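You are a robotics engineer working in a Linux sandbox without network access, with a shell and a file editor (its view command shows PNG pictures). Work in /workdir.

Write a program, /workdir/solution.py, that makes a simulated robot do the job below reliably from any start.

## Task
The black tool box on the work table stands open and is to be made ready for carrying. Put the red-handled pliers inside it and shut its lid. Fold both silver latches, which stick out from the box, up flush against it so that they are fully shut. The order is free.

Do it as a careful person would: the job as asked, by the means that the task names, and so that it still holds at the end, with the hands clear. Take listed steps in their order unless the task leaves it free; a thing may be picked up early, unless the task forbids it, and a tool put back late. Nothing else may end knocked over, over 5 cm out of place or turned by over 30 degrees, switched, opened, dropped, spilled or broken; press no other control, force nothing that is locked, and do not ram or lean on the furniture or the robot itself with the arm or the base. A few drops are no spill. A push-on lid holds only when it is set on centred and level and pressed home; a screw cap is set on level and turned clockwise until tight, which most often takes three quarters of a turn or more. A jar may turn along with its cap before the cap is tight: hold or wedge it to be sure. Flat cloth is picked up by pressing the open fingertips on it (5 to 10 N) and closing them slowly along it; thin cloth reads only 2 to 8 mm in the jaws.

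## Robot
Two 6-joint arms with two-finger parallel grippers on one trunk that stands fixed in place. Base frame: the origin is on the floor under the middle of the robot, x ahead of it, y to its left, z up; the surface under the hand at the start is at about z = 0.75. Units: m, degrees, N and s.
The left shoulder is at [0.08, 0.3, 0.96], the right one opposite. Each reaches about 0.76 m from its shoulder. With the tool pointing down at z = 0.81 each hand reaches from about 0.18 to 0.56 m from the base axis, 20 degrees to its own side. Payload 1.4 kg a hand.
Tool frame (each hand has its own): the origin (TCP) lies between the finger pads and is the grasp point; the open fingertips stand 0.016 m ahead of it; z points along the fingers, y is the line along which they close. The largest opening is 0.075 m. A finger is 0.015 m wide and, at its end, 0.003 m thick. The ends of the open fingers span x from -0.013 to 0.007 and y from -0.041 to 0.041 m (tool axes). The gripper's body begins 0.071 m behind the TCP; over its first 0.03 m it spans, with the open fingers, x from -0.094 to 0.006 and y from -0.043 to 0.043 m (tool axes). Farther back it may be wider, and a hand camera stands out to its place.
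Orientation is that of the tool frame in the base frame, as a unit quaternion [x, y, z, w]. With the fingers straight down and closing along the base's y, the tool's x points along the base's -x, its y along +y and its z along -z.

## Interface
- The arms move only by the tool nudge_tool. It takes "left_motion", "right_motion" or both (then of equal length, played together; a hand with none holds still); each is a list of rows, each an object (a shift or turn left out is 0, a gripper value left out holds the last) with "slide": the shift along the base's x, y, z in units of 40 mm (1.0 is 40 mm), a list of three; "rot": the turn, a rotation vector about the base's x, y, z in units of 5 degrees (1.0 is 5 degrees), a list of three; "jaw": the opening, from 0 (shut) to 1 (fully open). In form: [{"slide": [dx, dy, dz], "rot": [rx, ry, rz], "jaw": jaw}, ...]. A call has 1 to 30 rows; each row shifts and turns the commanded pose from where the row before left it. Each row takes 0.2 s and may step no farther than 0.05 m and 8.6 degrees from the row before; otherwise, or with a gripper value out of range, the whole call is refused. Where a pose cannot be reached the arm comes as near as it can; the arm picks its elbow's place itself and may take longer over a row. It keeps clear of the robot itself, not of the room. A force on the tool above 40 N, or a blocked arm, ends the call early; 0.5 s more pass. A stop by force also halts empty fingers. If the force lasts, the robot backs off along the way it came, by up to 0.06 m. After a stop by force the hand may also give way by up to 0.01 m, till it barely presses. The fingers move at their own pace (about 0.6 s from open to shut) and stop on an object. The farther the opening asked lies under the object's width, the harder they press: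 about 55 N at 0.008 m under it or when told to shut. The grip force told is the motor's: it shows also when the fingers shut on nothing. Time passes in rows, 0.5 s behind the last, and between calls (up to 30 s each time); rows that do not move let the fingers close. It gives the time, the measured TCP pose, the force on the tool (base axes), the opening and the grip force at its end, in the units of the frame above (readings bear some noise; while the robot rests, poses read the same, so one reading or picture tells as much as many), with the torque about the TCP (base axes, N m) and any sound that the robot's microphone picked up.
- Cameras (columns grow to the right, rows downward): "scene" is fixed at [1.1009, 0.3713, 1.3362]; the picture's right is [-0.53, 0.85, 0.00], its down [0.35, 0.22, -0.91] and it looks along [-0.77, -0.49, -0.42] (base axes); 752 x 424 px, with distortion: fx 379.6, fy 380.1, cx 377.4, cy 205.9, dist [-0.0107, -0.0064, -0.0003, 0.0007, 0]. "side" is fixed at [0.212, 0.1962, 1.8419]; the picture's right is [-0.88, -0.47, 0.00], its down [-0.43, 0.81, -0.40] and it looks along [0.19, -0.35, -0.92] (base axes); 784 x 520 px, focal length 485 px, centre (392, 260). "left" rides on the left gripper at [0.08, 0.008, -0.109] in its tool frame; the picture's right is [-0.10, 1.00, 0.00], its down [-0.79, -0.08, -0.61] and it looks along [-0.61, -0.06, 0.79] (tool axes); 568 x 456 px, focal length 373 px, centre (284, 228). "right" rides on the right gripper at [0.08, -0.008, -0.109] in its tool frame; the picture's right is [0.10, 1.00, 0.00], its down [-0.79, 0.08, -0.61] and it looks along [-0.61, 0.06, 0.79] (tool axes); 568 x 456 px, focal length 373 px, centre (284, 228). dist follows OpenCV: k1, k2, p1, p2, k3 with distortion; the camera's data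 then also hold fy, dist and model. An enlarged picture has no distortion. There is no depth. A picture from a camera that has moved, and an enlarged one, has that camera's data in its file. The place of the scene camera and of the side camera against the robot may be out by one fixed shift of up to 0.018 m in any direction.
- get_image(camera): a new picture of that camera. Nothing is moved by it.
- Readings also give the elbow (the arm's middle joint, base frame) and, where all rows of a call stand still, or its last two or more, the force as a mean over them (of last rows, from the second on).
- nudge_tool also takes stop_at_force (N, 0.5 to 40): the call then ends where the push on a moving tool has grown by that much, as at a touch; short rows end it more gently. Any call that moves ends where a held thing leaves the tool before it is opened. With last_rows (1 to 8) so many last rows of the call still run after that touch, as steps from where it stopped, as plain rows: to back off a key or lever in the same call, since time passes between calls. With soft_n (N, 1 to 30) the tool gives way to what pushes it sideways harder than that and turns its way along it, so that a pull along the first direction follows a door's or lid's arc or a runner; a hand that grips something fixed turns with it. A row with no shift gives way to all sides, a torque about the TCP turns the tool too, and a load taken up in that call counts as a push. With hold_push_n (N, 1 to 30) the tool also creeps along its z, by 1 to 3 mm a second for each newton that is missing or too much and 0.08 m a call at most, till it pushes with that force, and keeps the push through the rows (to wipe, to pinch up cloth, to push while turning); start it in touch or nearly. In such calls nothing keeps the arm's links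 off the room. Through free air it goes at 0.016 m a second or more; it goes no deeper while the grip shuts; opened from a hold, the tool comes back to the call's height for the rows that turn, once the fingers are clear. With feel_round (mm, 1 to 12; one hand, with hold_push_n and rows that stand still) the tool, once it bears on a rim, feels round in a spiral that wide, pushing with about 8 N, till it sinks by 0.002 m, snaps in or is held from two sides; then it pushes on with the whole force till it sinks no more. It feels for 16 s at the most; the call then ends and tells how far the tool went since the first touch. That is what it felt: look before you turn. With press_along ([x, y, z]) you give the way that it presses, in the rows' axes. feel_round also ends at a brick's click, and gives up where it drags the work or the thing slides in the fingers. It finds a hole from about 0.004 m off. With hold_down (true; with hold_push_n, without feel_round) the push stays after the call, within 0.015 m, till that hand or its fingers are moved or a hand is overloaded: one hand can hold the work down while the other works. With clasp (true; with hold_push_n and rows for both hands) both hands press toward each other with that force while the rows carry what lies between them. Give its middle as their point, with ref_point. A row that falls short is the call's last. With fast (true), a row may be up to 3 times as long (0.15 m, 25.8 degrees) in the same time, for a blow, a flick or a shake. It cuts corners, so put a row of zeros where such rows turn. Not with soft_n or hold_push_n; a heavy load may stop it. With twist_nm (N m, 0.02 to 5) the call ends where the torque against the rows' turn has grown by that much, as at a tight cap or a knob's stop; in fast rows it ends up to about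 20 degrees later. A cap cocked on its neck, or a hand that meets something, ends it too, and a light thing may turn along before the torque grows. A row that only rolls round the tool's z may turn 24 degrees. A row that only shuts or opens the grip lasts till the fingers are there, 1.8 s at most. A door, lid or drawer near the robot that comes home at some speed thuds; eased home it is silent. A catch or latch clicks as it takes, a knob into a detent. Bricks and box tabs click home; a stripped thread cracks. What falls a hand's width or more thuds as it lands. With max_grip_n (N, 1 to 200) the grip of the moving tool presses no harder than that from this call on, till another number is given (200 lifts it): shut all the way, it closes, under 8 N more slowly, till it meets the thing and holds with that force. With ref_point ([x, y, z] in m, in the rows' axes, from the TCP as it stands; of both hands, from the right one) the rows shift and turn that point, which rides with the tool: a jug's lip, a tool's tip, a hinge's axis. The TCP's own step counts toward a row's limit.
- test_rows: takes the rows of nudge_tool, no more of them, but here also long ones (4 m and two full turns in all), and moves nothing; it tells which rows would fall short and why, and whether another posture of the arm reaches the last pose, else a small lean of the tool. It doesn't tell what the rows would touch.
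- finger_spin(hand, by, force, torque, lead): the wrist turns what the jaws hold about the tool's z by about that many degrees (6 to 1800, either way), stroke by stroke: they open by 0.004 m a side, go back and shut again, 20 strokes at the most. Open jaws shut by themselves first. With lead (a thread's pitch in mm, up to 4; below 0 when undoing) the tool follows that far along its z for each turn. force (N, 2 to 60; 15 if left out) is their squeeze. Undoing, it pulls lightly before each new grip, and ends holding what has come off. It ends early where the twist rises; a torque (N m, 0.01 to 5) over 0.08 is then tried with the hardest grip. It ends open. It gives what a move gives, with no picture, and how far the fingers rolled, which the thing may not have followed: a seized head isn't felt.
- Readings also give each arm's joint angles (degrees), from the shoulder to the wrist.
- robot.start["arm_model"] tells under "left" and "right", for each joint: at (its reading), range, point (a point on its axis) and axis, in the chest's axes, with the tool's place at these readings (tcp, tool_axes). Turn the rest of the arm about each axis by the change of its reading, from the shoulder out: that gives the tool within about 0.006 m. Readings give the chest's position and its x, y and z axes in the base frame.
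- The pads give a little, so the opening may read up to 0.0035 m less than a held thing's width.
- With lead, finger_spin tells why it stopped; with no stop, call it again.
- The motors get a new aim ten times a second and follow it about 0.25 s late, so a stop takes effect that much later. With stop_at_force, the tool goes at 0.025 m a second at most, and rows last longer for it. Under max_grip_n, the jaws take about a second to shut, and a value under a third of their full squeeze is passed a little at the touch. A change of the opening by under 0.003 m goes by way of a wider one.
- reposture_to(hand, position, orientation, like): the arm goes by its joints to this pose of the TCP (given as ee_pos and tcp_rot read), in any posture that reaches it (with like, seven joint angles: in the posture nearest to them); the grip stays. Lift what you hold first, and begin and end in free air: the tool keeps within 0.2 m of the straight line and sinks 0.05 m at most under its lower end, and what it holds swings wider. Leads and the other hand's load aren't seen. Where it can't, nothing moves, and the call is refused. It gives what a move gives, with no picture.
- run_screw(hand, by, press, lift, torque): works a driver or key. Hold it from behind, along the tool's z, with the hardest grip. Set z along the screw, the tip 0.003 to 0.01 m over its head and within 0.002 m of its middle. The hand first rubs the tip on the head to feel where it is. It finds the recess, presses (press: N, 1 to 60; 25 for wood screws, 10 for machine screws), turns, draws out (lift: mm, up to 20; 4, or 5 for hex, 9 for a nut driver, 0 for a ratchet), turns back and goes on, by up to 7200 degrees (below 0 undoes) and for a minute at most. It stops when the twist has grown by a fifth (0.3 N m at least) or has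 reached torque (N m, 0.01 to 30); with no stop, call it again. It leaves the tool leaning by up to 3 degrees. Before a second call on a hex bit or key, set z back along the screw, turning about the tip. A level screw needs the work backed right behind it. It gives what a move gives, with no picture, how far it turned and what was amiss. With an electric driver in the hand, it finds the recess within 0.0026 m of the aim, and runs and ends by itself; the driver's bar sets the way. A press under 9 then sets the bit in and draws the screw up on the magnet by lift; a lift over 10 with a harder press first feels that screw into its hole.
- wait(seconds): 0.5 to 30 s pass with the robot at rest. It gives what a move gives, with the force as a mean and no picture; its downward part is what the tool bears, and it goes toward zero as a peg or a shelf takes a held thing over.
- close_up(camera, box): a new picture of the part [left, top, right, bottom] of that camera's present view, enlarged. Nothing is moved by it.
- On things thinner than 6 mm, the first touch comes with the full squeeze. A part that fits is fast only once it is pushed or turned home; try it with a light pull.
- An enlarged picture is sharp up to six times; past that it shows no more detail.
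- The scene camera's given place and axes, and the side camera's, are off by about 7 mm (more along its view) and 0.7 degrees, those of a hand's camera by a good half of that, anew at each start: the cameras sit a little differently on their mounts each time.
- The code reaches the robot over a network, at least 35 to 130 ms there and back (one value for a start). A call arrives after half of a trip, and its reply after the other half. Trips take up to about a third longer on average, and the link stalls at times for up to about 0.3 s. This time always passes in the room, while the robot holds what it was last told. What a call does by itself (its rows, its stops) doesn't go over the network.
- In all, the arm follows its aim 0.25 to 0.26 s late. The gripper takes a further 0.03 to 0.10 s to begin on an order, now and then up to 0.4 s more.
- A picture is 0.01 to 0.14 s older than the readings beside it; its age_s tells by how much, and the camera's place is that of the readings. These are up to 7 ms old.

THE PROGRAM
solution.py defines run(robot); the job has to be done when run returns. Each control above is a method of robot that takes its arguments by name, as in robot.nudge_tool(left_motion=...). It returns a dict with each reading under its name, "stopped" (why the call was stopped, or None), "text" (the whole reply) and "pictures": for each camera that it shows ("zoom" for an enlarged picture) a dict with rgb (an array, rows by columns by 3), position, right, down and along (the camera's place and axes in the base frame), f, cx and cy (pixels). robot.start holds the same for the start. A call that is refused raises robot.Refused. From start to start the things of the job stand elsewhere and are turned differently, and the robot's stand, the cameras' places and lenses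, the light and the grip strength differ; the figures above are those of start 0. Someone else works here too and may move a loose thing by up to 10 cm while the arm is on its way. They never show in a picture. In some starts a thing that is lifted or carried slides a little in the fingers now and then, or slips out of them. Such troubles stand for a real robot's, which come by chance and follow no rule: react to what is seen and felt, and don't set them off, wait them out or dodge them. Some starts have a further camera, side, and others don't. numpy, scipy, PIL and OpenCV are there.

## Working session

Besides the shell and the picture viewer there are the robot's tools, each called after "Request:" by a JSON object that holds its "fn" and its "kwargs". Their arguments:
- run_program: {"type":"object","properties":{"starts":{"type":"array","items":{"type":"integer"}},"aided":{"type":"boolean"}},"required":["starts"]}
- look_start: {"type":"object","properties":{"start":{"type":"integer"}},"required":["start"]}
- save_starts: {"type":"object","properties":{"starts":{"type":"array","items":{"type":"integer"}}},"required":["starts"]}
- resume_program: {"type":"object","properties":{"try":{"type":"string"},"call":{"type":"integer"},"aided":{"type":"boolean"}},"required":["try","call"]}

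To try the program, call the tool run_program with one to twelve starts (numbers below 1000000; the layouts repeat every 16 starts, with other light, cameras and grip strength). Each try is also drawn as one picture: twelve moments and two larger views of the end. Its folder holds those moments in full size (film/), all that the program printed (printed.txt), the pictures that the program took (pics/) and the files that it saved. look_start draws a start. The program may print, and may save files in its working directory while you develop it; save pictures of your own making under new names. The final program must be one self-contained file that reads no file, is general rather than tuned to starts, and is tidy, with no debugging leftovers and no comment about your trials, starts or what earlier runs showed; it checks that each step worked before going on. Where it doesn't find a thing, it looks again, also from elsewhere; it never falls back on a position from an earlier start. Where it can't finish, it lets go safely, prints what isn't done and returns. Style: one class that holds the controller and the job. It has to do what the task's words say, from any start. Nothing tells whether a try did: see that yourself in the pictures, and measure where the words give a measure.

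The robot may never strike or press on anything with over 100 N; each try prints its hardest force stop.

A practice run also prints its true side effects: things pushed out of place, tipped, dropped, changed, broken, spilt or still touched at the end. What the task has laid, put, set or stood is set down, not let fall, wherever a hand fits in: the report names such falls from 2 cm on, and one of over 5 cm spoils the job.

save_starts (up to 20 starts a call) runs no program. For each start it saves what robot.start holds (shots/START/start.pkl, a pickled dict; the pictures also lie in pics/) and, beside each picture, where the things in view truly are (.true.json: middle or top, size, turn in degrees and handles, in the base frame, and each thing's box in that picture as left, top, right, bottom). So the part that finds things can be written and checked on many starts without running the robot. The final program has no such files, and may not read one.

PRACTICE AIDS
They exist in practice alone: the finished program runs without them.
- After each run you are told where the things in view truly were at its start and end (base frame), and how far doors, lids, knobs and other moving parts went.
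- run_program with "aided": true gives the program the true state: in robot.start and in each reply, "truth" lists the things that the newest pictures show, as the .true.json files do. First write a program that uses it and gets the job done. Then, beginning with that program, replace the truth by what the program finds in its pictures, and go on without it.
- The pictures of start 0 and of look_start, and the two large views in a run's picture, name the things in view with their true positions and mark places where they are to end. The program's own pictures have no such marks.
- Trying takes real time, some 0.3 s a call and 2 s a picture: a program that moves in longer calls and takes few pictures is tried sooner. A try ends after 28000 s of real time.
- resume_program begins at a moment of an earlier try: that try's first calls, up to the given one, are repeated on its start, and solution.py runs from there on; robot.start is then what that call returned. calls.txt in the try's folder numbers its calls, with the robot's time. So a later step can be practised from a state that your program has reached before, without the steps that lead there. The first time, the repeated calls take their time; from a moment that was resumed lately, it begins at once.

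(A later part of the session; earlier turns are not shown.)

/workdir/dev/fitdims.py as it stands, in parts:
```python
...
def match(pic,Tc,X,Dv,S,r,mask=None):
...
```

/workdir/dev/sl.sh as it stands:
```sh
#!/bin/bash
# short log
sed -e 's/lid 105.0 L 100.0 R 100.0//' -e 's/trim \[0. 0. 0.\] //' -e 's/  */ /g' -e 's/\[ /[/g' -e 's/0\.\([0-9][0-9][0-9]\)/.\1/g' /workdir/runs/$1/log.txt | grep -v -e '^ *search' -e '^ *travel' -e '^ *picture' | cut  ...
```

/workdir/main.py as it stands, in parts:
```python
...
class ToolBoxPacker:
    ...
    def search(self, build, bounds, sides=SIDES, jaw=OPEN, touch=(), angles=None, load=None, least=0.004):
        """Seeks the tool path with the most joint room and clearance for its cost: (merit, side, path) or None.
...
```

View /workdir/v/a.jpg

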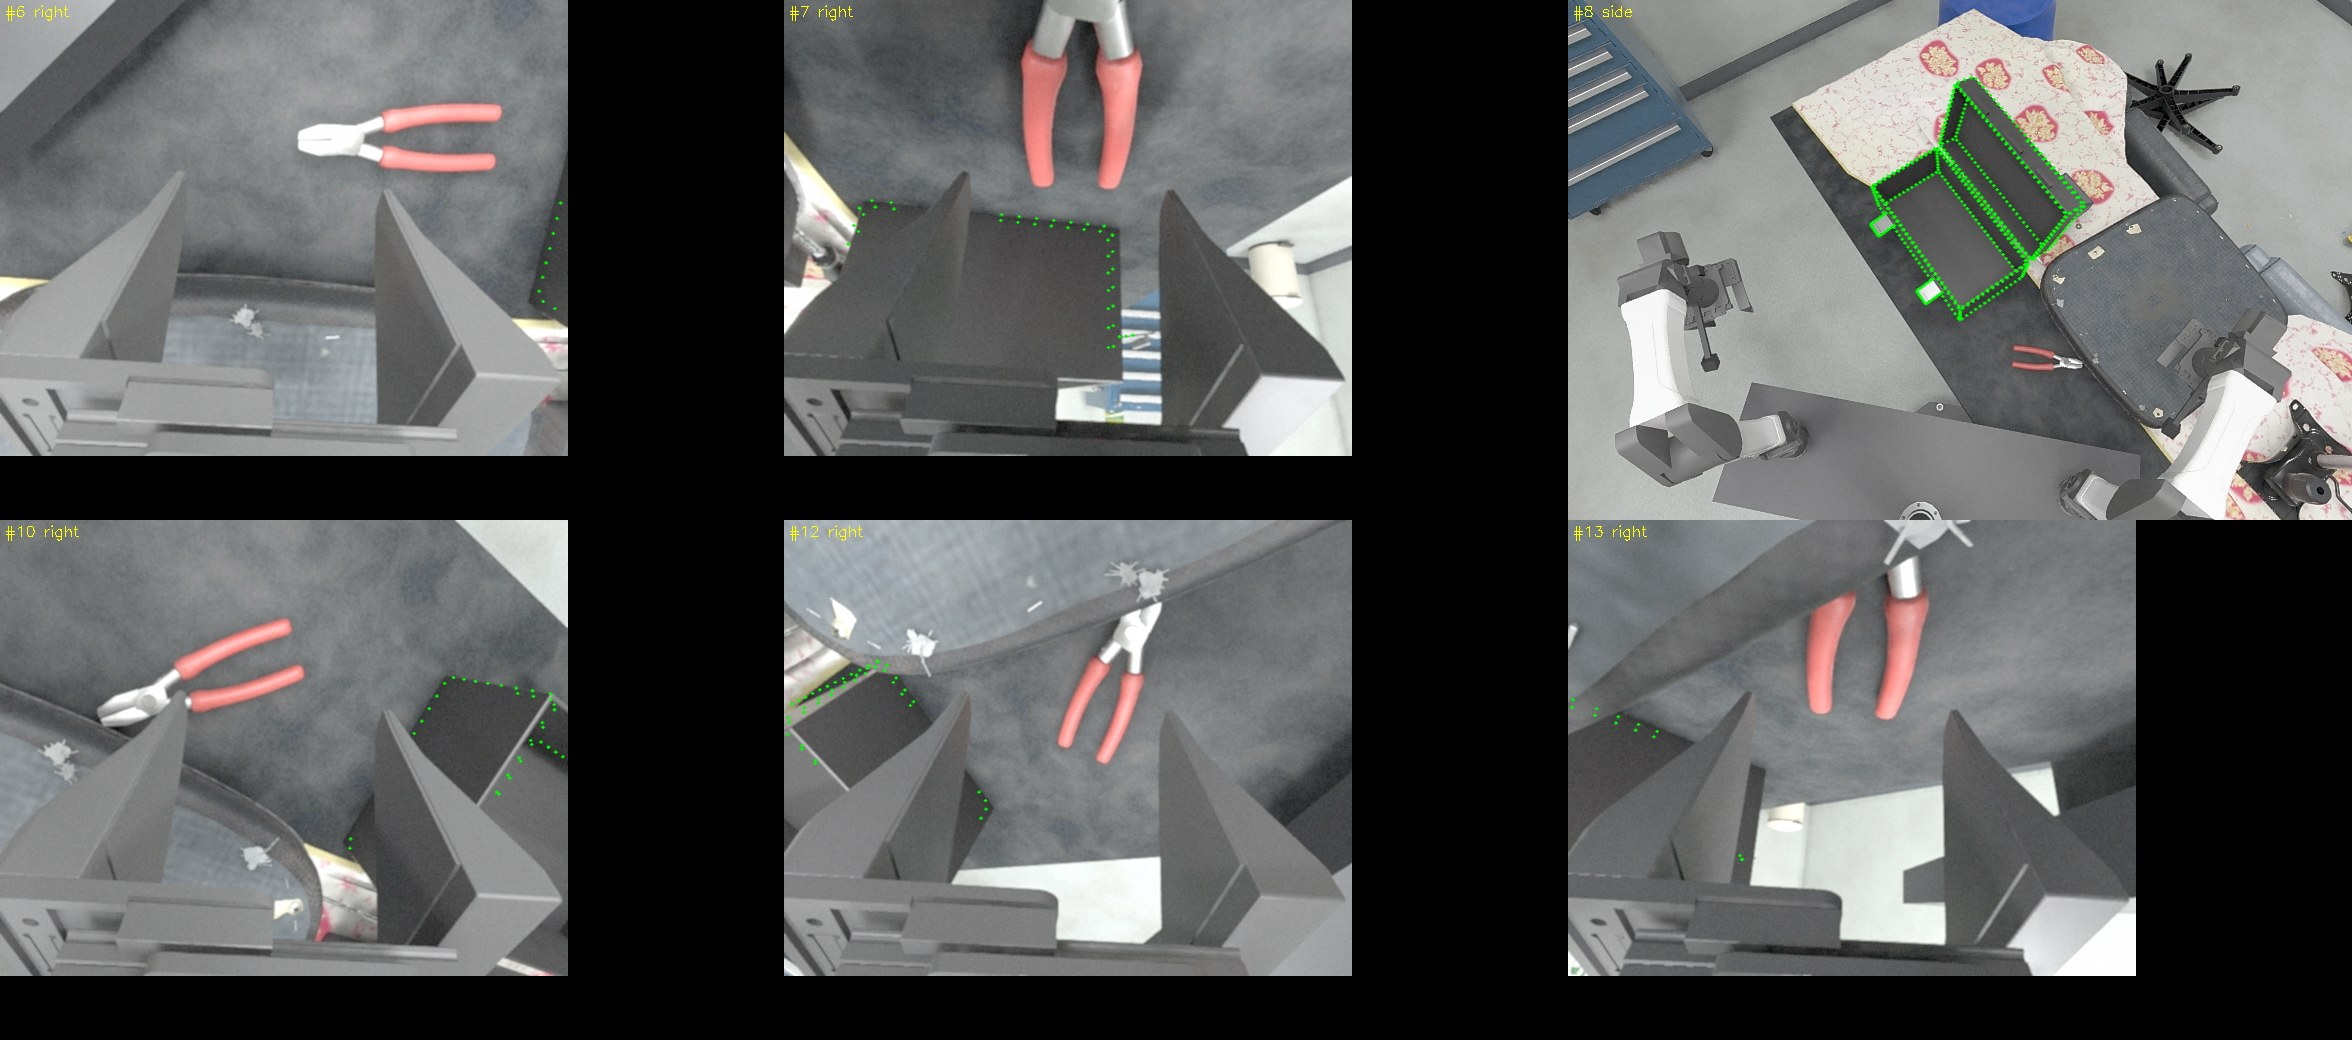

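```bash
cd /workdir; cat > dev/t17.py <<'E'
import re,glob,sys
for f in sorted(glob.glob('/workdir/runs/01[2-9]_*/log.txt')):
    L=open(f).read().split('\n')
    for i,l in enumerate(L):
        if l.strip().startswith('touch_down'):
            ind=len(l)-len(l.lstrip())
            prev=[x for x in L[:i] if re.match(r'\s*[lr] t\d',x)][-1]
            kind='let_go' if 'let_go' in L[i-1] else 'seize '
            rows=[prev]
            for m in L[i+1:]:
                if re.match(r'\s*[lr] t\d',m) and len(m)-len(m.lstrip())>ind: rows.append(m)
                else: break
            F=[float(re.search(r'F \[[^,]*,[^,]*, ([^\]]*)\]',r).group(1)) for r in rows]
            z=[float(re.search(r'tip \[([^\]]*)\]',r).group(1).split()[2]) for r in rows]
            print(f[14:26],kind,' '.join(f'{a*1000:.0f}:{b:.0f}' for a,b in zip(z,F)))
E
python dev/t17.py | sort -k2,2 -s
```

```text
012_start12/ let_go 31:-0 27:-0 25:0 23:0 20:2 21:0 21:2 21:1 21:3 21:3
012_start3/l let_go 29:-1 26:-0 23:0 16:-1 16:0 15:0 15:2 15:2 15:5
012_start5/l let_go 33:-1 33:-0 28:0 25:-0 22:0 15:-2 14:-1 10:-0 7:-1 7:-1 7:2 7:4 7:3 7:4
012_start8/l let_go 38:0 32:-0 31:-1 29:-0 27:-2 24:1 19:0 17:0 16:1 15:2 16:1 15:3 15:4 15:8 15:7
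013_start102 let_go 44:-3 43:-1 38:-0 35:-0 36:1 31:-2 28:-1 25:-1 25:0 24:2 24:4 24:4 24:2 24:3 24:5
013_start104 let_go 30:1 27:-0 27:-0 23:-0 20:2 21:2 21:2 21:2 21:1 21:1
013_start106 let_go 29:-0 27:1 23:-1 20:0 15:-1 11:0 9:0 5:0 3:0 3:2 3:3 2:4 2:5 2:7
013_start107 let_go 22:-0 21:-1 17:-1 15:-0 12:-0 12:1 11:2 11:5 11:5 11:7
013_start109 let_go 21:-2 18:-1 19:-0 15:1 14:0 14:2 14:1 14:2 14:4
014_start102 let_go 36:-0 32:-2 29:-1 26:2 30:0 29:2 29:-2 29:2 29:2
014_start105 let_go 38:-1 38:0 32:-0 27:0 24:-0 23:0 21:1 21:1 21:2 21:3 21:4 20:7
015_start102 let_go 31:-1 30:0 23:-2 21:-1 20:2 20:2 21:2 21:-0 21:2
015_start108 let_go 41:-1 40:0 37:1 33:-0 26:-0 25:0 24:-0 24:1 24:3 23:3 23:5 22:5 22:6 22:7 23:6 22:9
015_start110 let_go 29:0 25:-1 22:0 18:-0 15:0 9:-0 6:0 4:0 4:2 3:4 4:3 3:5 3:6 3:6
015_start111 let_go 29:-1 29:-1 25:-0 23:-0 18:0 12:-2 10:0 10:0 10:2 9:2 9:2 9:4
019_start208 let_go 34:-1 29:0 24:-1 22:0 18:-0 14:-0 10:1 10:-1 11:1 10:2 11:3 10:4
019_start209 let_go 35:-2 29:-2 23:-4 21:-0 14:-2 13:-2 14:-1 14:1 13:3 13:4
019_start211 let_go 35:0 30:-1 27:-1 24:-1 21:1 21:1 21:2 21:4 21:5 21:5
019_start212 let_go 38:-0 34:-2 27:-1 25:-1 21:-0 17:1 12:-1 10:-0 10:1 10:2 10:4 10:4 10:4
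019_start213 let_go 28:-1 27:0 20:-1 17:1 16:-0 15:1 15:2 15:2 16:3 15:4 16:4 15:6
019_start214 let_go 23:1 22:0 21:-0 21:-3 20:-2 20:2 20:3 20:2 20:6 20:4 20:4
019_start215 let_go 42:-0 40:-0 36:0 32:0 29:-1 26:-0 21:0 19:-0 19:2 16:1 16:3 16:4 16:6 16:7 16:8
012_start12/ seize  15:3 11:1 7:1 6:3 5:4 5:6 5:6
012_start3/l seize  16:1 12:2 9:2 4:2 1:2 1:6 0:11
012_start5/l seize  15:1 10:3 7:2 3:2 -1:3 -1:6 -1:9
012_start8/l seize  18:4 14:4 10:2 6:2 4:5 4:6 3:11
012_start8/l seize  18:4 14:2 10:1 5:2 3:4 3:8 3:10
013_start102 seize  28:2 22:1 18:1 15:2 11:2 10:3 9:6 9:7
013_start104 seize  18:2 13:2 9:3 9:6 8:10
013_start105 seize  39:20 38:23 37:25 36:1
013_start105 seize  39:17 39:20 36:20 35:25 33:26 31:28 30:32 33:2
013_start105 seize  39:16 38:17 37:20 36:22 35:26
013_start105 seize  38:15 37:17 35:19 34:20 31:22 31:26 28:28 26:30 30:3
013_start105 seize  43:15 43:19 43:21
013_start105 seize  40:21 38:8 37:21 36:23 34:26 35:1
013_start105 seize  40:14 38:18 37:20 35:22 34:24 34:2
013_start105 seize  39:20 38:21 37:24 35:25 32:26 30:30 33:3
013_start105 seize  40:12 39:15 38:17 37:20 36:22 33:1
013_start106 seize  17:2 12:3 9:2 4:2 0:3 -0:10 -0:14
013_start106 seize  15:2 11:4 6:2 3:2 0:4 -1:10 -1:13
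013_start107 seize  15:1 10:2 5:1 1:2 0:4 -0:9 -1:10 -1:13
013_start109 seize  19:2 15:2 11:1 11:3 10:4
014_start102 seize  28:2 24:1 20:2 15:2 13:3 13:5 13:6
014_start105 seize  20:2 17:1 12:2 11:5 11:7
014_start105 seize  14:2 10:4 5:2 3:3 2:4 2:7
014_start105 seize  17:1 13:2 9:2 5:2 2:5 2:11 2:14
014_start105 seize  20:4 14:2 11:2 8:2 3:2 2:6 2:11 1:16 1:22
015_start102 seize  25:4 22:2 17:3 14:2 8:1 8:3 7:5
015_start108 seize  19:2 15:2 12:1 8:3 8:4 8:5
015_start110 seize  17:2 13:2 9:2 5:2 1:2 -1:4 -2:8 -2:11
015_start111 seize  16:3 12:3 7:3 5:6 5:9 4:12
019_start208 seize  25:2 21:2 17:1 13:3 9:1 6:2 6:5 6:7
019_start208 seize  26:3 21:2 18:3 14:3 9:2 7:2 7:4 7:6
019_start209 seize  17:3 13:3 9:4 5:3 2:4 2:9 2:13
019_start210 seize  19:4 16:2 12:2 8:2 5:8 5:12 3:18 3:24 1:31 -1:36 5:11
019_start210 seize  29:7 27:10 26:12 24:16 22:17 21:20 20:24 18:28 16:30 15:36 20:6
019_start210 seize  28:8 27:9 26:12 25:15 21:13 20:19 19:21 19:26 17:28 14:32 20:6
019_start210 seize  28:7 27:10 26:13 24:13 22:18 20:19 19:22 17:28 15:30 13:33 21:9
019_start210 seize  28:6 26:11 25:17 24:15 21:19 20:18 21:4
019_start210 seize  26:12 25:12 23:17 20:18 19:21 18:24 15:30 14:31 20:8
019_start210 seize  27:4 26:8 24:10 23:12 21:16 23:3
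019_start210 seize  27:6 25:9 24:10 21:13 20:15 17:18 16:21 16:24 15:28 11:30 10:34 16:6
019_start210 seize  29:6 27:9 26:11 24:14 23:16 21:18 19:21 17:26 16:28 13:30 12:34 19:8
019_start211 seize  14:2 10:2 6:2 2:2 2:7 1:10
019_start212 seize  18:2 14:1 9:2 5:2 2:1 1:5 1:6
019_start213 seize  19:1 18:2 15:2 12:2 10:2 9:4 9:5
019_start213 seize  20:1 16:2 12:3 9:3 4:2 3:4 2:8 2:11
019_start213 seize  17:2 12:3 8:0 5:2 2:5 2:8 2:9
019_start214 seize  22:3 17:2 14:2 10:1 5:2 2:2 -1:2 -1:5 -1:6
019_start215 seize  17:1 13:1 9:3 5:3 1:2 -2:3 -3:7 -3:10
```

```bash
cd /workdir; cat runs/019_start213/printed.txt | cut -c1-200; dev/sl.sh 019_start213 210 | awk '/stow_pliers/{c++} /shut_lid/{exit} {print}' | grep -v "n1 tip" | cut -c1-200
```

```text
Trying again: left hand: stopped in row 10 (left hand): the held thing left the tool; the commanded pose is now the measured one.
Trying again: the pliers have moved.
Trying again: right hand: stopped in row 13 (right hand): the held thing left the tool; the commanded pose is now the measured one.
Done: the pliers are in the box, and its lid and both latches are shut.
t 428.3 cpu 137
l t1.4 n4 tip [.341 .299 .194] err [-0. -1. -5.] [0. 0.8 -0.1] F [1.6, 0.0, -1.4] T [0.03, -0.01, 0.01] w .075 | box [.621, .069, 0.82] pl [.298, -.154, .758] 14.0 tilt 1
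 l t3.8 n9 tip [.288 .457 .234] err [1. -2. -1.] [-0.1 0.7 -0.5] F [0.9, -1.2, 0.5] T [0.0, 0.05, 0.08] w .075 | box [.621, .069, 0.82] pl [.298, -.154, .758] 14.0 tilt 1
r t5.3 n4 tip [.338 -.298 .194] err [-2. 0. -5.] [-0.1 0.7 0.1] F [1.0, 0.5, -2.0] T [0.01, -0.04, 0.02] w .075 | box [.621, .069, 0.82] pl [.298, -.154, .758] 14.0 tilt 1
 r t7.7 n9 tip [.289 -.459 .235] err [2. 0. -0.] [-0. 0.2 0. ] F [3.3, -1.9, 2.1] T [-0.01, 0.04, -0.03] w .075 | box [.621, .069, 0.82] pl [.298, -.154, .758] 14.0 tilt 1
find_box []
 observe side True q 0.94 n [1370. 1550. 55. 58.] ang [0. 105. 95.8 93.4] box [.629 .063 .763] [1.8 -0. -44.9] 
 observe scene False q 0.87 n [1431. 1340. 57. 42.] ang [0. 105. 99.5 97.6] box [0.63 .074 .767] [2.3 0.2 -45.1] 
stow_pliers []
 find_pliers []
 spot side score 0.92 shown 1.00 at [.295 -.141 .764] 13.6 spread 1 raised .000
 inspect_pliers ['right']
 r t18.8 n15 tip [-.066 -.438 .185] err [0. -1. 2.] [-0.5 -0. 0.1] F [0.1, -1.0, 1.0] T [-0.09, 0.04, 0.06] w .075 | box [.621, .069, 0.82] pl [.298, -.154, .758] 14.0 tilt 1
 observe right False None box [0.63 .074 .767] [2.3 0.2 -45.1] [-0. -0. -0. -0. -0. -0.]
 spot right score 0.95 shown 1.00 at [0.28 -.154 .764] 12.8 spread 0 raised .000
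 pick_up []
 r t52.5 n15 tip [.135 -.607 .254] err [2. 2. 0.] [0.1 -0.1 -0.1] F [-3.8, 3.4, -4.7] T [0.01, -0.09, -0.03] w .075 | box [.621, .069, 0.82] pl [.298, -.154, .758] 14.0 tilt 1
 sight_box ['left']
 l t56.5 n15 tip [-.091 -.131 .327] err [-4. -2. 2.] [0. -0.2 -0.1] F [-7.6, 6.3, -7.1] T [-0.06, -0.04, -0.12] w .075 | box [.621, .069, 0.82] pl [.298, -.154, .758] 14.0 tilt 1
 observe left False q 0.86 n [1175. 1464. 152. 0.] ang [0. 105. 96. 100.] box [.625 .074 .762] [2.3 0.1 -45.2] [0.4 0.3 0.2 1.1 -0.3 0.2]
 inspect_pliers ['left']
 l t61.1 n12 tip [-.125 -0.4 .149] err [4. -0. 5.] [-0.7 -1.1 -0.1] F [1.7, -1.5, 2.1] T [0.06, -0.06, -0.06] w .075 | box [.621, .069, 0.82] pl [.298, -.154, .758] 14.0 tilt 1
 observe left False None box [.625 .074 .762] [2.3 0.1 -45.2] [0.4 0.3 0.2 1.1 -0.3 0.2]
 spot left score 0.94 shown 1.00 at [.285 -.154 .759] 12.2 spread 0 raised .000
 seize ['left']
 l t71.4 n30 tip [-.135 -.357 .126] err [-1. 19. -7.] [2.2 3.6 29.7] F [0.0, 1.2, -1.1] T [-0.05, 0.03, 0.03] w .075 | box [.621, .069, 0.82] pl [.298, -.154, .758] 14.0 tilt 1
 l t73.2 n6 tip [-.124 -.368 .128] err [-1. 2. -5.] [0.8 0.6 0.4] F [1.9, -3.7, -0.2] T [-0.04, 0.05, 0.03] w .075 | box [.621, .069, 0.82] pl [.298, -.154, .758] 14.0 tilt 1
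 l t74.4 n3 tip [-.106 -.381 .096] err [-1. 1. 2.] [0.3 0.3 -0.1] F [-3.3, 6.2, 0.3] T [0.02, 0.07, -0.01] w .075 | box [.621, .069, 0.82] pl [.298, -.154, .758] 14.0 tilt 1
 sink ['left']
 spot left score 0.93 shown 0.93 at [.275 -.154 .759] 12.7 spread 1 raised .000
 settle ['left']
 sink ['left']
 touch_down ['left']
 spot left score 0.93 shown 0.96 at [.277 -.154 .762] 13.2 spread 0 raised .004
 spot left score 0.91 shown 0.97 at [.274 -.154 .759] 13.2 spread 0 raised .000
 l t91.0 n4 tip [-.077 -.401 .009] err [2. -3. 17.] [-0.7 -0.8 -0.1] trim [0. 1. -2.] F [0.7, 0.3, 4.6] T [0.14, 0.15, 0.0] w .0486 | box [.621, .069, 0.82] pl [.298, -.156, .758] 13.0 tilt 1
 lift_out ['left']
 l t95.9 n18 tip [-.112 -.361 .083] err [-1. -74. -121.] [0.1 0.1 0.2] F [-1.2, 1.4, 0.5] T [0.01, 0.06, -0.03] w 0.0 stopped in row 10 (left hand): the held thing left the tool; the commanded pose is
 !! left hand: stopped in row 10 (left hand): the held thing left the tool; the commanded pose is now the measured one
 !! left hand: stopped in row 10 (left hand): the held thing left the tool; the commanded pose is now the measured one
 !! left hand: stopped in row 10 (left hand): the held thing left the tool; the commanded pose is now the measured one
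draw_back []
 l t97.5 n4 tip [-.112 -.361 .083] err [0. 0. -0.] [-0. 0.1 -0. ] F [-2.3, 5.5, -0.2] T [0.01, -0.02, 0.02] w .018 | box [.621, .069, 0.82] pl [.295, -.134, .758] 13.0 tilt 1
 back_off ['left']
 l t99.1 n4 tip [-.116 -.359 .111] err [-2. 2. -12.] [1.4 0.6 -0.2] F [-1.2, 6.1, -1.8] T [-0.1, -0.03, -0.03] w .018 | box [.621, .069, 0.82] pl [.295, -.134, .758] 13.0 tilt 1
 l t105.8 n30 tip [-0.37 .034 .205] err [96. -103. -26.] [3.7 6.5 -57.8] F [6.3, 0.6, 3.0] T [0.05, 0.09, -0.08] w .018 | box [.621, .069, 0.82] pl [.295, -.134, .758] 13.0 tilt 1
 l t108.9 n12 tip [-.511 .041 .226] err [1. -0. -5.] [-0.4 -0.1 -0.8] F [3.3, 1.5, 2.0] T [-0.03, 0.05, -0.04] w .018 | box [.621, .069, 0.82] pl [.295, -.134, .758] 13.0 tilt 1
 back_off ['right']
find_box []
 angle lid 105.0 [536, 524, 402, 342, 285, 221, 163, 89, -7, -120, -203, -243, -236, -270, -342, -368, -355, -372, -416, -438, -462, -446, -385, -287, -173, -141, -104, -2, -119, -32, 35, 133, 270, 29
 observe side False q 0.93 n [1373. 1554. 55. 58.] ang [0. 105. 98.8 97.6] box [.624 .074 .762] [2.2 0.1 -45.2] 
 observe scene False q 0.87 n [1433. 1341. 57. 42.] ang [0. 105. 100. 98.2] box [.624 .074 .762] [2.2 0.1 -45.2] 
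stow_pliers []
 find_pliers []
 inspect_pliers ['right']
 r t117.0 n12 tip [-.066 -.359 .197] err [-0. -0. 5.] [-0.2 -0.8 -0.2] F [3.6, -1.5, 1.4] T [-0.02, 0.03, 0.03] w .075 | box [.621, .069, 0.82] pl [.295, -.134, .758] 13.0 tilt 1
 observe right False q 0.98 n [520. 16. 0. 166.] ang [0. 105. 100. 99.2] box [.626 .073 .763] [2.2 0. -45.1] [-0. -0.4 -0.1 -1.5 -1.2 -1. ]
 spot right score 0.92 shown 1.00 at [0.29 -.124 0.76 ] 13.1 spread 0 raised .000
 pick_up []
 sight_box ['right']
 r t126.5 n19 tip [-.042 -.212 .252] err [-1. -0. -2.] [-0. 0.6 -0.5] F [1.8, 0.1, 1.1] T [-0.01, 0.13, -0.03] w .075 | box [.621, .069, 0.82] pl [.295, -.134, .758] 13.0 tilt 1
 observe right False q 0.74 n [1472. 1582. 140. 0.] ang [0. 105. 99.7 100. ] box [.626 .072 .763] [2. 0.1 -44.9] [-0.2 -0.2 0.1 -1.6 -0.8 -1.4]
 inspect_pliers ['right']
 r t130.8 n10 tip [-.119 -.408 .158] err [3. 5. 2.] [0.3 -1.1 -0.2] F [-1.2, -0.6, 0.2] T [-0.01, -0.09, -0.02] w .075 | box [.621, .069, 0.82] pl [.295, -.134, .758] 13.0 tilt 1
 observe right False None box [.626 .072 .763] [2. 0.1 -44.9] [-0.2 -0.2 0.1 -1.6 -0.8 -1.4]
 spot right score 0.95 shown 1.00 at [.292 -.129 .761] 13.2 spread 1 raised .000
 seize ['right']
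 r t136.0 n6 tip [-.099 -.375 .132] err [1. 3. -1.] [-0.2 0.6 0.4] F [2.7, 3.2, 0.5] T [0.04, 0.04, 0.02] w .075 | box [.621, .069, 0.82] pl [.295, -.134, .758] 13.0 tilt 1
 r t137.2 n3 tip [-.097 -.372 .096] err [3. 4. 3.] [0.4 -0.5 -0.1] F [2.1, 2.3, 1.1] T [-0.02, 0.06, 0.01] w .075 | box [.621, .069, 0.82] pl [.295, -.134, .758] 13.0 tilt 1
 sink ['right']
 spot right score 0.89 shown 0.52 at [.235 -.129 .761] -25.0 spread 6 raised .000
 !! the pliers have moved
 !! the pliers have moved
 !! the pliers have moved
draw_back []
 back_off ['left']
 back_off ['right']
 r t143.2 n5 tip [-.095 -.373 .092] err [-1. -1. -4.] [-0.5 0.6 0. ] F [0.5, 0.7, -2.5] T [0.04, -0.03, 0.0] w .075 | box [.621, .069, 0.82] pl [.228, -0.14, .758] -21.0 tilt 1
 r t144.7 n4 tip [-.095 -.371 .129] err [1. 1. -3.] [-0.3 0.7 -0. ] F [-1.0, 0.3, -2.5] T [0.01, -0.06, 0.02] w .075 | box [.621, .069, 0.82] pl [.228, -0.14, .758] -21.0 tilt 1
 r t148.3 n15 tip [.133 -.604 .251] err [1. 3. -3.] [0.4 0.3 -0.1] F [4.1, -0.5, -0.6] T [-0.03, 0.02, -0.02] w .075 | box [.621, .069, 0.82] pl [.228, -0.14, .758] -21.0 tilt 1
find_box []
 angle lid 105.0 [528, 516, 407, 344, 280, 218, 159, 85, -8, -135, -235, -266, -257, -270, -330, -347, -339, -342, -383, -409, -429, -421, -361, -272, -157, -130, -91, 42, -88, 2, 118, 187, 461, 290, 
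 observe side False q 0.94 n [1372. 1553. 55. 58.] ang [0. 105. 98.6 97.3] box [.626 .072 .763] [2. 0.1 -45. ] 
 observe scene False q 0.87 n [1434. 1342. 57. 42.] ang [0. 105. 100. 98.6] box [.626 .072 .763] [2. 0.1 -45. ] 
stow_pliers []
 find_pliers []
 inspect_pliers ['right']
 r t159.9 n30 tip [-.044 -.364 .226] err [12. -29. -0.] [4. -0.5 -10.9] F [-1.2, -1.7, -1.6] T [0.03, 0.07, -0.03] w .075 | box [.621, .069, 0.82] pl [.228, -0.14, .758] -21.0 tilt 1
 r t161.1 n3 tip [-.075 -.352 .225] err [-1. 1. 0.] [0.4 0.3 -0.8] F [0.5, -3.0, -2.1] T [0.05, -0.01, 0.01] w .075 | box [.621, .069, 0.82] pl [.228, -0.14, .758] -21.0 tilt 1
 observe right False None box [.626 .072 .763] [2. 0.1 -45. ] [-0.1 -0.2 0.1 -1.6 -0.9 -1.4]
 spot right score 0.96 shown 0.99 at [.231 -0.13 .761] -23.5 spread 8 raised .000
 pick_up []
 sight_box ['right']
 r t171.5 n24 tip [-.039 -0.24 0.3 ] err [2. 2. -5.] [-0.5 0.5 0.2] F [-0.9, 0.7, -0.7] T [-0.07, 0.0, 0.03] w .075 | box [.621, .069, 0.82] pl [.228, -0.14, .758] -21.0 tilt 1
 observe right False q 0.76 n [1399. 1527. 117. 0.] ang [0. 105. 99.1 100. ] box [.626 .071 .763] [2. 0.1 -44.8] [0.2 -0.4 0.2 -1.5 -0.6 -1.3]
 inspect_pliers ['right']
 r t176.1 n12 tip [-.129 -0.42 .148] err [4. 1. 1.] [0.3 -1. 0.4] F [-3.5, -0.2, -0.2] T [-0.03, -0.07, 0.1] w .075 | box [.621, .069, 0.82] pl [.228, -0.14, .758] -21.0 tilt 1
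 observe right False None box [.626 .071 .763] [2. 0.1 -44.8] [0.2 -0.4 0.2 -1.5 -0.6 -1.3]
 spot right score 0.94 shown 0.95 at [0.23 -0.13 .761] -23.6 spread 7 raised .000
 seize ['right']
 r t180.6 n3 tip [-.136 -.416 .136] err [2. -1. -1.] [-0.1 0.2 0. ] F [1.6, -0.8, 0.1] T [-0.05, 0.03, 0.09] w .075 | box [.621, .069, 0.82] pl [.228, -0.14, .758] -21.0 tilt 1
 r t181.8 n3 tip [-.137 -.416 .098] err [2. 1. 2.] [0.3 -0.6 0.1] F [-1.0, -0.1, 1.3] T [-0.05, 0.03, 0.04] w .075 | box [.621, .069, 0.82] pl [.228, -0.14, .758] -21.0 tilt 1
 sink ['right']
 spot right score 0.92 shown 0.96 at [.231 -.128 .761] -23.6 spread 7 raised .000
 settle ['right']
 sink ['right']
 touch_down ['right']
 spot right score 0.93 shown 0.91 at [.236 -.129 .757] -24.3 spread 8 raised -.004
 spot right score 0.93 shown 0.88 at [.233 -.128 .761] -24.5 spread 7 raised .000
 r t198.1 n4 tip [-.138 -.419 .002] err [2. 0. 13.] [-0.1 0.6 -0.6] trim [-1. -0. -2.] F [1.3, -2.0, 8.8] T [-0.29, 0.06, 0.09] w .0493 | box [.621, .069, 0.82] pl [.229, -.139, .758] -24.0 tilt 1
 lift_out ['right']
 r t203.4 n21 tip [-.126 -.367 .072] err [14. -14. -126.] [-0.6 0. -0.2] F [-0.3, -0.2, -0.2] T [-0.02, -0.03, -0.09] w 0.0 stopped in row 13 (right hand): the held thing left the tool; the commanded 
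 !! right hand: stopped in row 13 (right hand): the held thing left the tool; the commanded pose is now the measured one
 !! right hand: stopped in row 13 (right hand): the held thing left the tool; the commanded pose is now the measured one
 !! right hand: stopped in row 13 (right hand): the held thing left the tool; the commanded pose is now the measured one
draw_back []
 back_off ['left']
 r t205.0 n4 tip [-.127 -.367 .072] err [-0. 0. -0.] [0. -0. 0.1] F [-1.0, -1.4, 0.7] T [0.0, 0.0, 0.0] w .018 | box [.621, .069, 0.82] pl [.277, -.116, .758] -24.0 tilt 1
 back_off ['right']
 r t206.4 n4 tip [-.128 -.368 .107] err [-2. -1. -5.] [-0.6 1.1 -0. ] F [-0.2, -0.5, -2.1] T [0.03, -0.05, 0.0] w .018 | box [.621, .069, 0.82] pl [.277, -.116, .758] -24.0 tilt 1
 r t207.8 n4 tip [-.129 -0.37 .139] err [-2. -1. -8.] [-0.5 1.1 -0. ] F [0.5, 0.2, -3.1] T [0.04, -0.06, 0.03] w .018 | box [.621, .069, 0.82] pl [.277, -.116, .758] -24.0 tilt 1
 r t211.5 n15 tip [.132 -.607 0.25 ] err [-1. 1. -3.] [0.6 1. -0.2] F [3.2, -0.7, 2.4] T [0.05, 0.04, -0.09] w .018 | box [.621, .069, 0.82] pl [.277, -.116, .758] -24.0 tilt 1
find_box []
 angle lid 105.0 [536, 526, 419, 358, 287, 218, 150, 67, -33, -159, -259, -286, -283, -300, -371, -385, -375, -381, -416, -437, -455, -437, -386, -282, -163, -120, -83, 16, -129, -57, 52, 168, 447, 27
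 observe side False q 0.94 n [1372. 1553. 55. 58.] ang [0. 105. 98.1 97.1] box [.626 .071 .763] [2. 0.1 -44.9] 
 observe scene False q 0.89 n [1433. 1342. 57. 42.] ang [0. 105. 99.8 98.4] box [.626 .072 .763] [2. 0.1 -44.9] 
stow_pliers []
 find_pliers []
 inspect_pliers ['right']
 r t220.2 n18 tip [-.113 -.394 .169] err [-2. 0. 0.] [0.1 -0.7 -0.4] F [1.1, 1.9, 2.0] T [-0.02, 0.02, 0.0] w .018 | box [.621, .069, 0.82] pl [.277, -.116, .758] -24.0 tilt 1
 observe right False None box [.626 .072 .763] [2. 0.1 -44.9] [0.2 -0.4 0.2 -1.5 -0.6 -1.3]
 spot right score 0.95 shown 1.00 at [.278 -.106 .761] -22.3 spread 0 raised .000
 pick_up []
 sight_box ['right']
 r t228.7 n16 tip [-.018 -.228 .275] err [-4. -0. -3.] [-0.3 0.9 0.3] F [-7.3, -2.4, -4.4] T [-0.06, 0.03, 0.04] w .018 | box [.621, .069, 0.82] pl [.277, -.116, .758] -24.0 tilt 1
 observe right False q 0.78 n [1517. 1178. 103. 0.] ang [0. 105. 97.6 100. ] box [.625 .071 .763] [2. 0.1 -44.8] [0.6 -0.8 0.1 -0.8 -0.4 -0.9]
 inspect_pliers ['right']
 r t232.0 n6 tip [-.189 -.306 .174] err [-2. -1. -1.] [-0.2 0.2 -0. ] F [6.1, 4.4, 0.3] T [-0.07, -0.04, 0.06] w .018 | box [.621, .069, 0.82] pl [.277, -.116, .758] -24.0 tilt 1
 observe right False q 0.97 n [483. 0. 0. 161.] ang [0. 105. 100. 100.] box [.623 .071 .763] [1.9 0.2 -44.8] [0.4 -0.8 0.2 -0.6 -0.4 -0.7]
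 spot right score 0.95 shown 1.00 at [.275 -.109 .762] -24.1 spread 1 raised .000
 seize ['right']
 r t236.4 n3 tip [-.122 -.369 .133] err [-2. 2. 1.] [0.2 -0.3 0. ] F [0.7, 1.4, 1.1] T [0.03, 0.0, -0.05] w .075 | box [.621, .069, 0.82] pl [.277, -.116, .758] -24.0 tilt 1
 r t237.6 n3 tip [-.122 -.371 .095] err [-2. 1. 2.] [0.2 -0.1 0.1] F [-0.1, 0.7, 1.3] T [-0.02, 0.05, 0.0] w .075 | box [.621, .069, 0.82] pl [.277, -.116, .758] -24.0 tilt 1
 sink ['right']
 spot right score 0.94 shown 0.99 at [.279 -.108 .762] -23.9 spread 1 raised .000
 settle ['right']
 sink ['right']
 touch_down ['right']
 spot right score 0.97 shown 0.94 at [.284 -.108 .761] -24.0 spread 1 raised -.001
 spot right score 0.96 shown 0.94 at [.283 -.108 .762] -24.1 spread 1 raised .000
 r t254.7 n4 tip [-.119 -.371 .001] err [-3. -2. 11.] [-0.6 0.9 0.2] trim [5. 0. -0.] F [-0.9, -2.7, 9.5] T [-0.13, -0.02, 0.03] w .0493 | box [.621, .069, 0.82] pl [.275, -.119, .758] -23.0 tilt 1
 lift_out ['right']
 r t261.1 n18 tip [-.122 -.367 .191] err [-1. -3. -10.] [-1. 0.9 -0.1] trim [5. 0. -0.] F [1.6, 0.6, -3.4] T [0.02, -0.04, 0.01] w .0493 | box [.621, .069, 0.82] pl [.275, -.115, .945] -24.0 tilt 1
 set_down ['right']
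 find_box []
 observe side False q 0.94 n [1242. 1553. 55. 58.] ang [0. 105. 98.2 97.1] box [.623 .071 .763] [1.9 0.2 -44.8] 
 observe scene False q 0.87 n [1433. 1341. 57. 42.] ang [0. 105. 100. 98.7] box [.623 .071 .763] [1.9 0.2 -44.8] 
 r t272.1 n21 tip [-0. -.094 .232] err [-9. -3. -11.] [-2.4 2.1 0.2] F [-2.1, -0.6, -0.5] T [-0.14, 0.07, -0.01] w .0493 | box [.621, .069, 0.82] pl [0.54, -.012, .988] -72.0 tilt 42
 observe right False q 0.61 n [776. 800. 0. 0.] ang [0. 105. 100. 100.] box [.623 .071 .763] [1.9 0.3 -44.9] [0.4 -0.8 0.1 -0.2 -0.5 -0.8]
 settle ['right']
 r t274.2 n2 tip [.004 -.088 .236] err [-8. -4. -16.] [-2.3 2.2 0.2] trim [7. 2. 9.] F [-9.3, -3.1, -5.3] T [-0.01, -0.09, 0.01] w .0493 | box [.621, .069, 0.82] pl [.548, -.011, .992] -72.0 tilt 42
 r t280.2 n22 tip [-.007 -.022 .028] err [-8. -7. -12.] [-1.7 2.1 0.2] trim [8. 4. 15.] F [-6.3, -3.3, -1.4] T [-0.02, -0.03, 0.03] w .0493 | box [.621, .069, 0.82] pl [.592, .045, .787] -74.0 tilt 25
 let_go ['right']
 touch_down ['right']
 r t290.8 n4 tip [-0.01 -.007 .019] err [2. 5. 23.] [1.9 -0.1 0.2] trim [8. 4. 15.] F [-7.3, -4.4, 5.7] T [-0.1, 0.22, -0.05] w .0673 | box [.622, .068, 0.82] pl [.605, .058, .767] -74.0 tilt 2
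 r t294.8 n17 tip [.004 -.077 .249] err [-1. 2. -9.] [-0.3 1.1 0.2] trim [8. 4. 15.] F [8.9, 4.2, 1.9] T [-0.07, 0.04, -0.04] w .0673 | box [.622, .068, 0.82] pl [.605, .058, .767] -74.0 tilt 2
stow_pliers []
 find_pliers []
 r t300.6 n25 tip [.138 -.603 .251] err [3. -1. -2.] [-0.1 0.3 -0.2] F [2.7, -2.0, 1.4] T [0.05, -0.05, 0.02] w .0673 | box [.622, .068, 0.82] pl [.605, .058, .767] -74.0 tilt 2
 inspect_pliers ['left']
 l t304.3 n15 tip [-.149 -.045 .359] err [1. 3. -5.] [0.1 -1.3 -0.4] F [2.0, -0.2, 0.4] T [0.06, -0.02, -0.03] w .018 | box [.622, .068, 0.82] pl [.605, .058, .767] -74.0 tilt 2
 observe left False q 0.87 n [877. 1238. 130. 80.] ang [0. 105. 96.5 97.1] box [.621 0.07 .762] [1.8 0.2 -44.8] [0.3 0.5 -0.7 1.8 -0. -0.6]
 spot left score 0.87 shown 0.91 at [0.61 .063 .771] -73.9 spread 0 raised .000
```

```bash
cd /workdir; cat > dev/t18.py <<'E'
import re,glob,sys
for f in sorted(glob.glob('/workdir/runs/01[2-9]_*/log.txt')):
    L=open(f).read().split('\n')
    for i,l in enumerate(L):
        if l.strip().startswith('lift_out'):
            prev=[x for x in L[:i] if re.match(r'\s*[lr] t\d',x)][-1]
            rows=[prev]
            for m in L[i+1:]:
                if 'touch_down' in m or '!!' in m: break
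                if re.match(r'\s*[lr] t\d',m): rows.append(m)
            print(f[14:26],' | '.join(re.search(r' w ([\d.]+)',r).group(1)+' z'+re.search(r'pl \[[^,]*,[^,]*, ([^\]]*)\]',r).group(1)+' t'+r.split('tilt')[-1] for r in rows), 'SLIP' if 'left the tool' in rows[-1] else '')
E
python dev/t18.py; grep -h "gripper_force" -r runs/019_start213/calls.txt | head; head -c 1500 runs/019_start213/calls.txt
```

```text
012_start12/ 0.0509 z0.758 t 1 | 0.0502 z0.935 t 3 | 0.0502 z0.989 t 53 | 0.0502 z1.005 t 54 | 0.0502 z1.004 t 53 | 0.0502 z1.003 t 53 | 0.0502 z0.998 t 52 | 0.0502 z0.793 t 35 
012_start3/l 0.0497 z0.758 t 1 | 0.0497 z0.947 t 2 | 0.0497 z0.986 t 36 | 0.0497 z0.991 t 37 | 0.0497 z0.996 t 37 | 0.0497 z0.788 t 24 
012_start5/l 0.0508 z0.758 t 1 | 0.0508 z0.945 t 0 | 0.0508 z1.009 t 49 | 0.0508 z0.987 t 50 | 0.0508 z1.009 t 50 | 0.0508 z0.802 t 20 
012_start8/l 0.0517 z0.758 t 1 | 0.0517 z0.943 t 3 | 0.0513 z1.072 t 71 | 0.0513 z0.96 t 69 | 0.0513 z0.967 t 69 | 0.0513 z0.968 t 69 | 0.0513 z0.969 t 69 | 0.0513 z0.97 t 69 | 0.0511 z0.796 t 35 
013_start102 0.0498 z0.758 t 1 | 0.0498 z0.943 t 3 | 0.0498 z1.046 t 53 | 0.0498 z0.973 t 41 | 0.0498 z0.992 t 42 
013_start104 0.0489 z0.758 t 1 | 0.0489 z0.939 t 3 | 0.0486 z0.97 t 35 | 0.0486 z1.01 t 37 | 0.0486 z0.98 t 34 | 0.0486 z0.993 t 35 | 0.0486 z0.993 t 35 | 0.0486 z0.787 t 34 
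013_start106 0.0508 z0.758 t 1 | 0.0507 z0.944 t 4 | 0.0507 z0.982 t 17 | 0.0507 z1.004 t 18 | 0.0507 z0.794 t 3 
013_start107 0.0489 z0.758 t 1 | 0.0489 z0.944 t 1 | 0.0489 z0.995 t 29 | 0.0489 z0.991 t 28 | 0.0489 z0.998 t 28 | 0.0489 z0.783 t 23 
013_start109 0.0513 z0.758 t 1 | 0.0513 z0.934 t 3 | 0.0513 z1.044 t 47 | 0.0513 z0.994 t 23 | 0.0513 z1.007 t 23 | 0.0513 z0.787 t 19 
014_start102 0.0495 z0.758 t 1 | 0.0495 z0.944 t 3 | 0.0495 z1.04 t 58 | 0.0495 z0.966 t 50 | 0.0495 z0.99 t 52 | 0.0495 z0.783 t 35 
014_start105 0.051 z0.758 t 1 | 0.0508 z0.943 t 3 | 0.0508 z0.971 t 56 | 0.0508 z0.996 t 56 | 0.0508 z0.996 t 56 | 0.0508 z0.795 t 39 
015_start102 0.0517 z0.758 t 1 | 0.0517 z0.94 t 3 | 0.0517 z1.114 t 70 | 0.0517 z0.969 t 54 | 0.0517 z0.987 t 55 | 0.0517 z0.783 t 28 
015_start108 0.0499 z0.758 t 1 | 0.0499 z0.94 t 2 | 0.0499 z0.987 t 55 | 0.0488 z1.009 t 58 | 0.0488 z0.991 t 56 | 0.0488 z0.996 t 56 | 0.0488 z0.997 t 56 | 0.048 z0.799 t 37 
015_start110 0.0505 z0.758 t 1 | 0.0505 z0.946 t 1 | 0.0505 z0.983 t 41 | 0.0505 z0.996 t 42 | 0.0505 z0.797 t 14 
015_start111 0.05 z0.758 t 1 | 0.05 z0.946 t 2 | 0.05 z0.974 t 25 | 0.05 z0.998 t 27 | 0.05 z0.989 t 26 | 0.05 z0.989 t 26 | 0.05 z0.989 t 26 | 0.05 z0.79 t 11 
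019_start208 0.048 z0.758 t 1 | 0.048 z0.95 t 1 | 0.048 z0.997 t 35 | 0.048 z1.014 t 37 | 0.048 z0.804 t 24 
019_start209 0.0485 z0.758 t 1 | 0.0485 z0.946 t 3 | 0.0485 z0.978 t 34 | 0.0485 z1.002 t 36 | 0.0485 z0.795 t 19 
019_start211 0.0487 z0.758 t 1 | 0.0487 z0.945 t 2 | 0.0487 z0.982 t 50 | 0.0487 z0.996 t 51 | 0.0487 z0.791 t 33 
019_start212 0.0504 z0.758 t 1 | 0.0504 z0.946 t 1 | 0.0504 z0.992 t 30 | 0.0504 z1.002 t 31 | 0.0504 z0.996 t 30 | 0.0504 z0.995 t 29 | 0.0504 z0.995 t 29 | 0.0504 z0.803 t 18 
019_start213 0.0486 z0.758 t 1 | 0.0 z0.758 t 1 SLIP
019_start213 0.0493 z0.758 t 1 | 0.0 z0.758 t 1 SLIP
019_start213 0.0493 z0.758 t 1 | 0.0493 z0.945 t 1 | 0.0493 z0.988 t 42 | 0.0493 z0.992 t 42 | 0.0493 z0.997 t 42 | 0.0493 z0.787 t 25 
019_start214 0.0509 z0.758 t 1 | 0.0509 z0.94 t 3 | 0.0509 z1.139 t 69 | 0.0509 z0.994 t 32 | 0.0509 z0.973 t 30 | 0.0509 z1.005 t 31 | 0.0509 z0.992 t 31 | 0.0509 z0.776 t 27 
019_start215 0.0505 z0.758 t 1 | 0.0505 z0.947 t 1 | 0.0505 z1.129 t 67 | 0.0505 z0.991 t 61 | 0.0505 z0.994 t 62 | 0.0505 z1.002 t 62 | 0.0505 z0.797 t 26 
1 1.4 s nudge_tool
2 3.8 s nudge_tool
3 5.3 s nudge_tool
4 7.7 s nudge_tool
5 7.8 s get_image
6 8.0 s get_image
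7 12.9 s get_image
8 18.8 s nudge_tool
9 18.9 s get_image
10 52.5 s nudge_tool
11 56.5 s nudge_tool
12 56.6 s get_image
13 61.1 s nudge_tool
14 61.3 s get_image
15 71.4 s nudge_tool
16 73.2 s nudge_tool
17 74.4 s nudge_tool
18 75.2 s nudge_tool
19 76.0 s nudge_tool
20 76.9 s nudge_tool
21 77.7 s nudge_tool
22 77.8 s get_image
23 79.7 s nudge_tool
24 80.6 s nudge_tool
25 81.4 s nudge_tool
26 82.2 s nudge_tool
27 83.0 s nudge_tool
28 83.8 s nudge_tool
29 84.7 s nudge_tool
30 85.5 s nudge_tool
31 86.3 s nudge_tool
32 87.1 s nudge_tool
33 87.2 s get_image
34 91.0 s nudge_tool
35 95.9 s nudge_tool
36 97.5 s nudge_tool
37 99.1 s nudge_tool
38 105.8 s nudge_tool
39 108.9 s nudge_tool
40 109.0 s get_image
41 109.1 s get_image
42 117.0 s nudge_tool
43 117.1 s get_image
44 126.5 s nudge_tool
45 126.6 s get_image
46 130.8 s nudge_tool
47 130.9 s get_image
48 136.0 s nudge_tool
49 137.2 s nudge_tool
50 138.0 s nudge_tool
51 138.9 s nudge_tool
52 139.7 s nudge_tool
53 140.5 s nudge_tool
54 140.6 s get_image
55 143.2 s nudge_tool
56 144.7 s nudge_tool
57 148.3 s nudge_tool
58 148.4 s get_image
59 148.6 s get_image
60 159.9 s nudge_tool
61 161.1 s nudge_tool
62 161.2 s get_image
63 171.5 s nudge_tool
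64 171.6 s get_image
65 176.1 s nudge_tool
66 176.2 s get_image
67 180.6 s nudge_tool
68 181.8 s nudge_tool
69 182.6 s nudge_tool
70 183.4 s nudge_tool
71 184.2 s nudge_tool
72 184.3 
```

```bash
cd /workdir; dev/sl.sh 019_start208 210 | grep -v "n1 tip" | cut -c1-150 | grep -v "^ *[lr] t" | head -70
```

```text
find_box []
 observe side True q 0.86 n [1597. 1910. 68. 67.] ang [0. 105. 94.8 95.3] box [.595 -.032 .764] [1.9 -0.3 -45. ] 
 observe scene False q 0.80 n [1483. 1219. 61. 50.] ang [0. 105. 98.9 99. ] box [.587 -.029 .765] [1.8 0.1 -45.1] 
stow_pliers []
 find_pliers []
 spot side score 0.86 shown 1.00 at [.262 -.122 .764] -123.4 spread 0 raised .000
 inspect_pliers ['right']
 observe right False None box [.587 -.029 .765] [1.8 0.1 -45.1] [-0. -0. -0. -0. -0. -0.]
 spot right score 0.94 shown 1.00 at [.259 -.112 .764] -122.1 spread 1 raised .000
 pick_up []
 sight_box ['left']
 observe left False q 0.89 n [1395. 1697. 0. 153.] ang [0. 105. 100. 100.] box [.577 -.036 .758] [1.9 0. -45. ] [0.2 0.8 0.4 1.5 0.8 -0.8]
 inspect_pliers ['left']
 observe left False None box [.577 -.036 .758] [1.9 0. -45. ] [0.2 0.8 0.4 1.5 0.8 -0.8]
 spot left score 0.88 shown 1.00 at [.243 -.145 .757] -123.0 spread 1 raised .000
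 seize ['left']
 sink ['left']
 spot left score 0.89 shown 0.95 at [.236 -.149 .757] -123.0 spread 1 raised .000
 settle ['left']
 sink ['left']
 touch_down ['left']
 spot left score 0.77 shown 1.00 at [.227 -.159 .758] -124.1 spread 1 raised .001
 spot left score 0.74 shown 1.00 at [.225 -.162 .757] -123.8 spread 0 raised .000
 settle ['left']
 sink ['left']
 touch_down ['left']
 spot left score 0.77 shown 1.00 at [.233 -.154 .758] -123.2 spread 0 raised .001
 spot left score 0.77 shown 1.00 at [.231 -.156 .757] -123.0 spread 2 raised .000
 lift_out ['left']
 set_down ['left']
 find_box []
 observe side False q 0.84 n [1387. 1915. 68. 33.] ang [0. 105. 96.5 100. ] box [.577 -.036 .759] [1.8 -0. -45. ] 
 observe scene False q 0.80 n [1485. 1220. 61. 50.] ang [0. 105. 99. 98.8] box [.577 -.036 .759] [1.9 -0. -45. ] 
 observe left False q 0.61 n [584. 704. 0. 0.] ang [0. 105. 100. 100.] box [.577 -.036 .759] [1.7 -0.1 -45.1] [0.6 0.9 0.6 1.9 1.1 0.5]
 settle ['left']
 let_go ['left']
 touch_down ['left']
stow_pliers []
 find_pliers []
 inspect_pliers ['right']
 observe right False q 0.79 n [1020. 1358. 0. 0.] ang [0. 105. 100. 100.] box [0.58 -.036 .758] [1.8 -0.1 -45. ] [0.4 -0.3 0.6 1.1 1.6 2. ]
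 spot right score 0.90 shown 1.00 at [.587 -.088 .766] 31.5 spread 0 raised .000
shut_lid []
 aim_at_box ['right']
 sight_box ['right']
 observe right False q 0.92 n [956. 712. 14. 0.] ang [0. 105. 100. 100.] box [.576 -.041 .762] [1.4 -0.2 -44.9] [0.5 -0.6 0.2 1.9 2.1 1.6]
 settle ['right']
 lower_lid ['right']
 find_box []
 angle lid 0.0 [1120, 906, 609, 411, 264, 150, 47, -75, -158, -278, -326, -328, -347, -299, -328, -336, -322, -366, -361, -316, -305, -260, -277, -211
 observe side False q 0.75 n [336. 1370. 68. 67.] ang [0. 0. 98.8 95.8] box [.575 -.039 .763] [1.4 -0.3 -43.9] 
 observe scene False q 0.91 n [702. 812. 51. 21.] ang [0. 0. 98.7 98.7] box [.577 -.038 .763] [1.4 -0.4 -44.3] 
 check_part ['right', 1]
 back_off ['right']
 sight_box ['right']
 observe right False q 0.84 n [803. 1088. 122. 103.] ang [0. 0. 99.3 100. ] box [.577 -.038 .764] [1.5 -0.5 -44.4] [-0.1 -1.3 0.7 1.6 1.6 2. ]
 angle lid 0.0 [1615, 1154, 733, 472, 346, 344, 60, -157, -249, -321, -370, -381, -459, -395, -210, -348, -336, -374, -529, -419, -311, -350, -433, -3
shut_lid []
fold_latch [3]
 aim_at_box ['right']
 sight_box ['right']
 observe right False q 0.69 n [430. 606. 114. 183.] ang [0. 0. 100. 100.] box [.577 -.037 .765] [1.6 -0.5 -44.5] [0.3 -1.4 0.8 1.3 1.7 2.3]
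 settle ['right']
 settle ['right']
 check_part ['right', 3]
 back_off ['right']
 sight_box ['right']
 observe right False q 0.91 n [784. 752. 113. 123.] ang [0. 0. 99.1 0. ] box [.578 -.037 .765] [1.6 -0.5 -44.6] [0.4 -1.3 0.7 1.4 1.7 2.2]
 angle right latch 0.0 [76, 71, 57, 27, -11, -22, -29, -34, -34, -32, -27, -8, -5, -13, -28, -27, -20, -19, -14, -13, -24, -31, -38, -43, -51, -57, -6
fold_latch [2]
```

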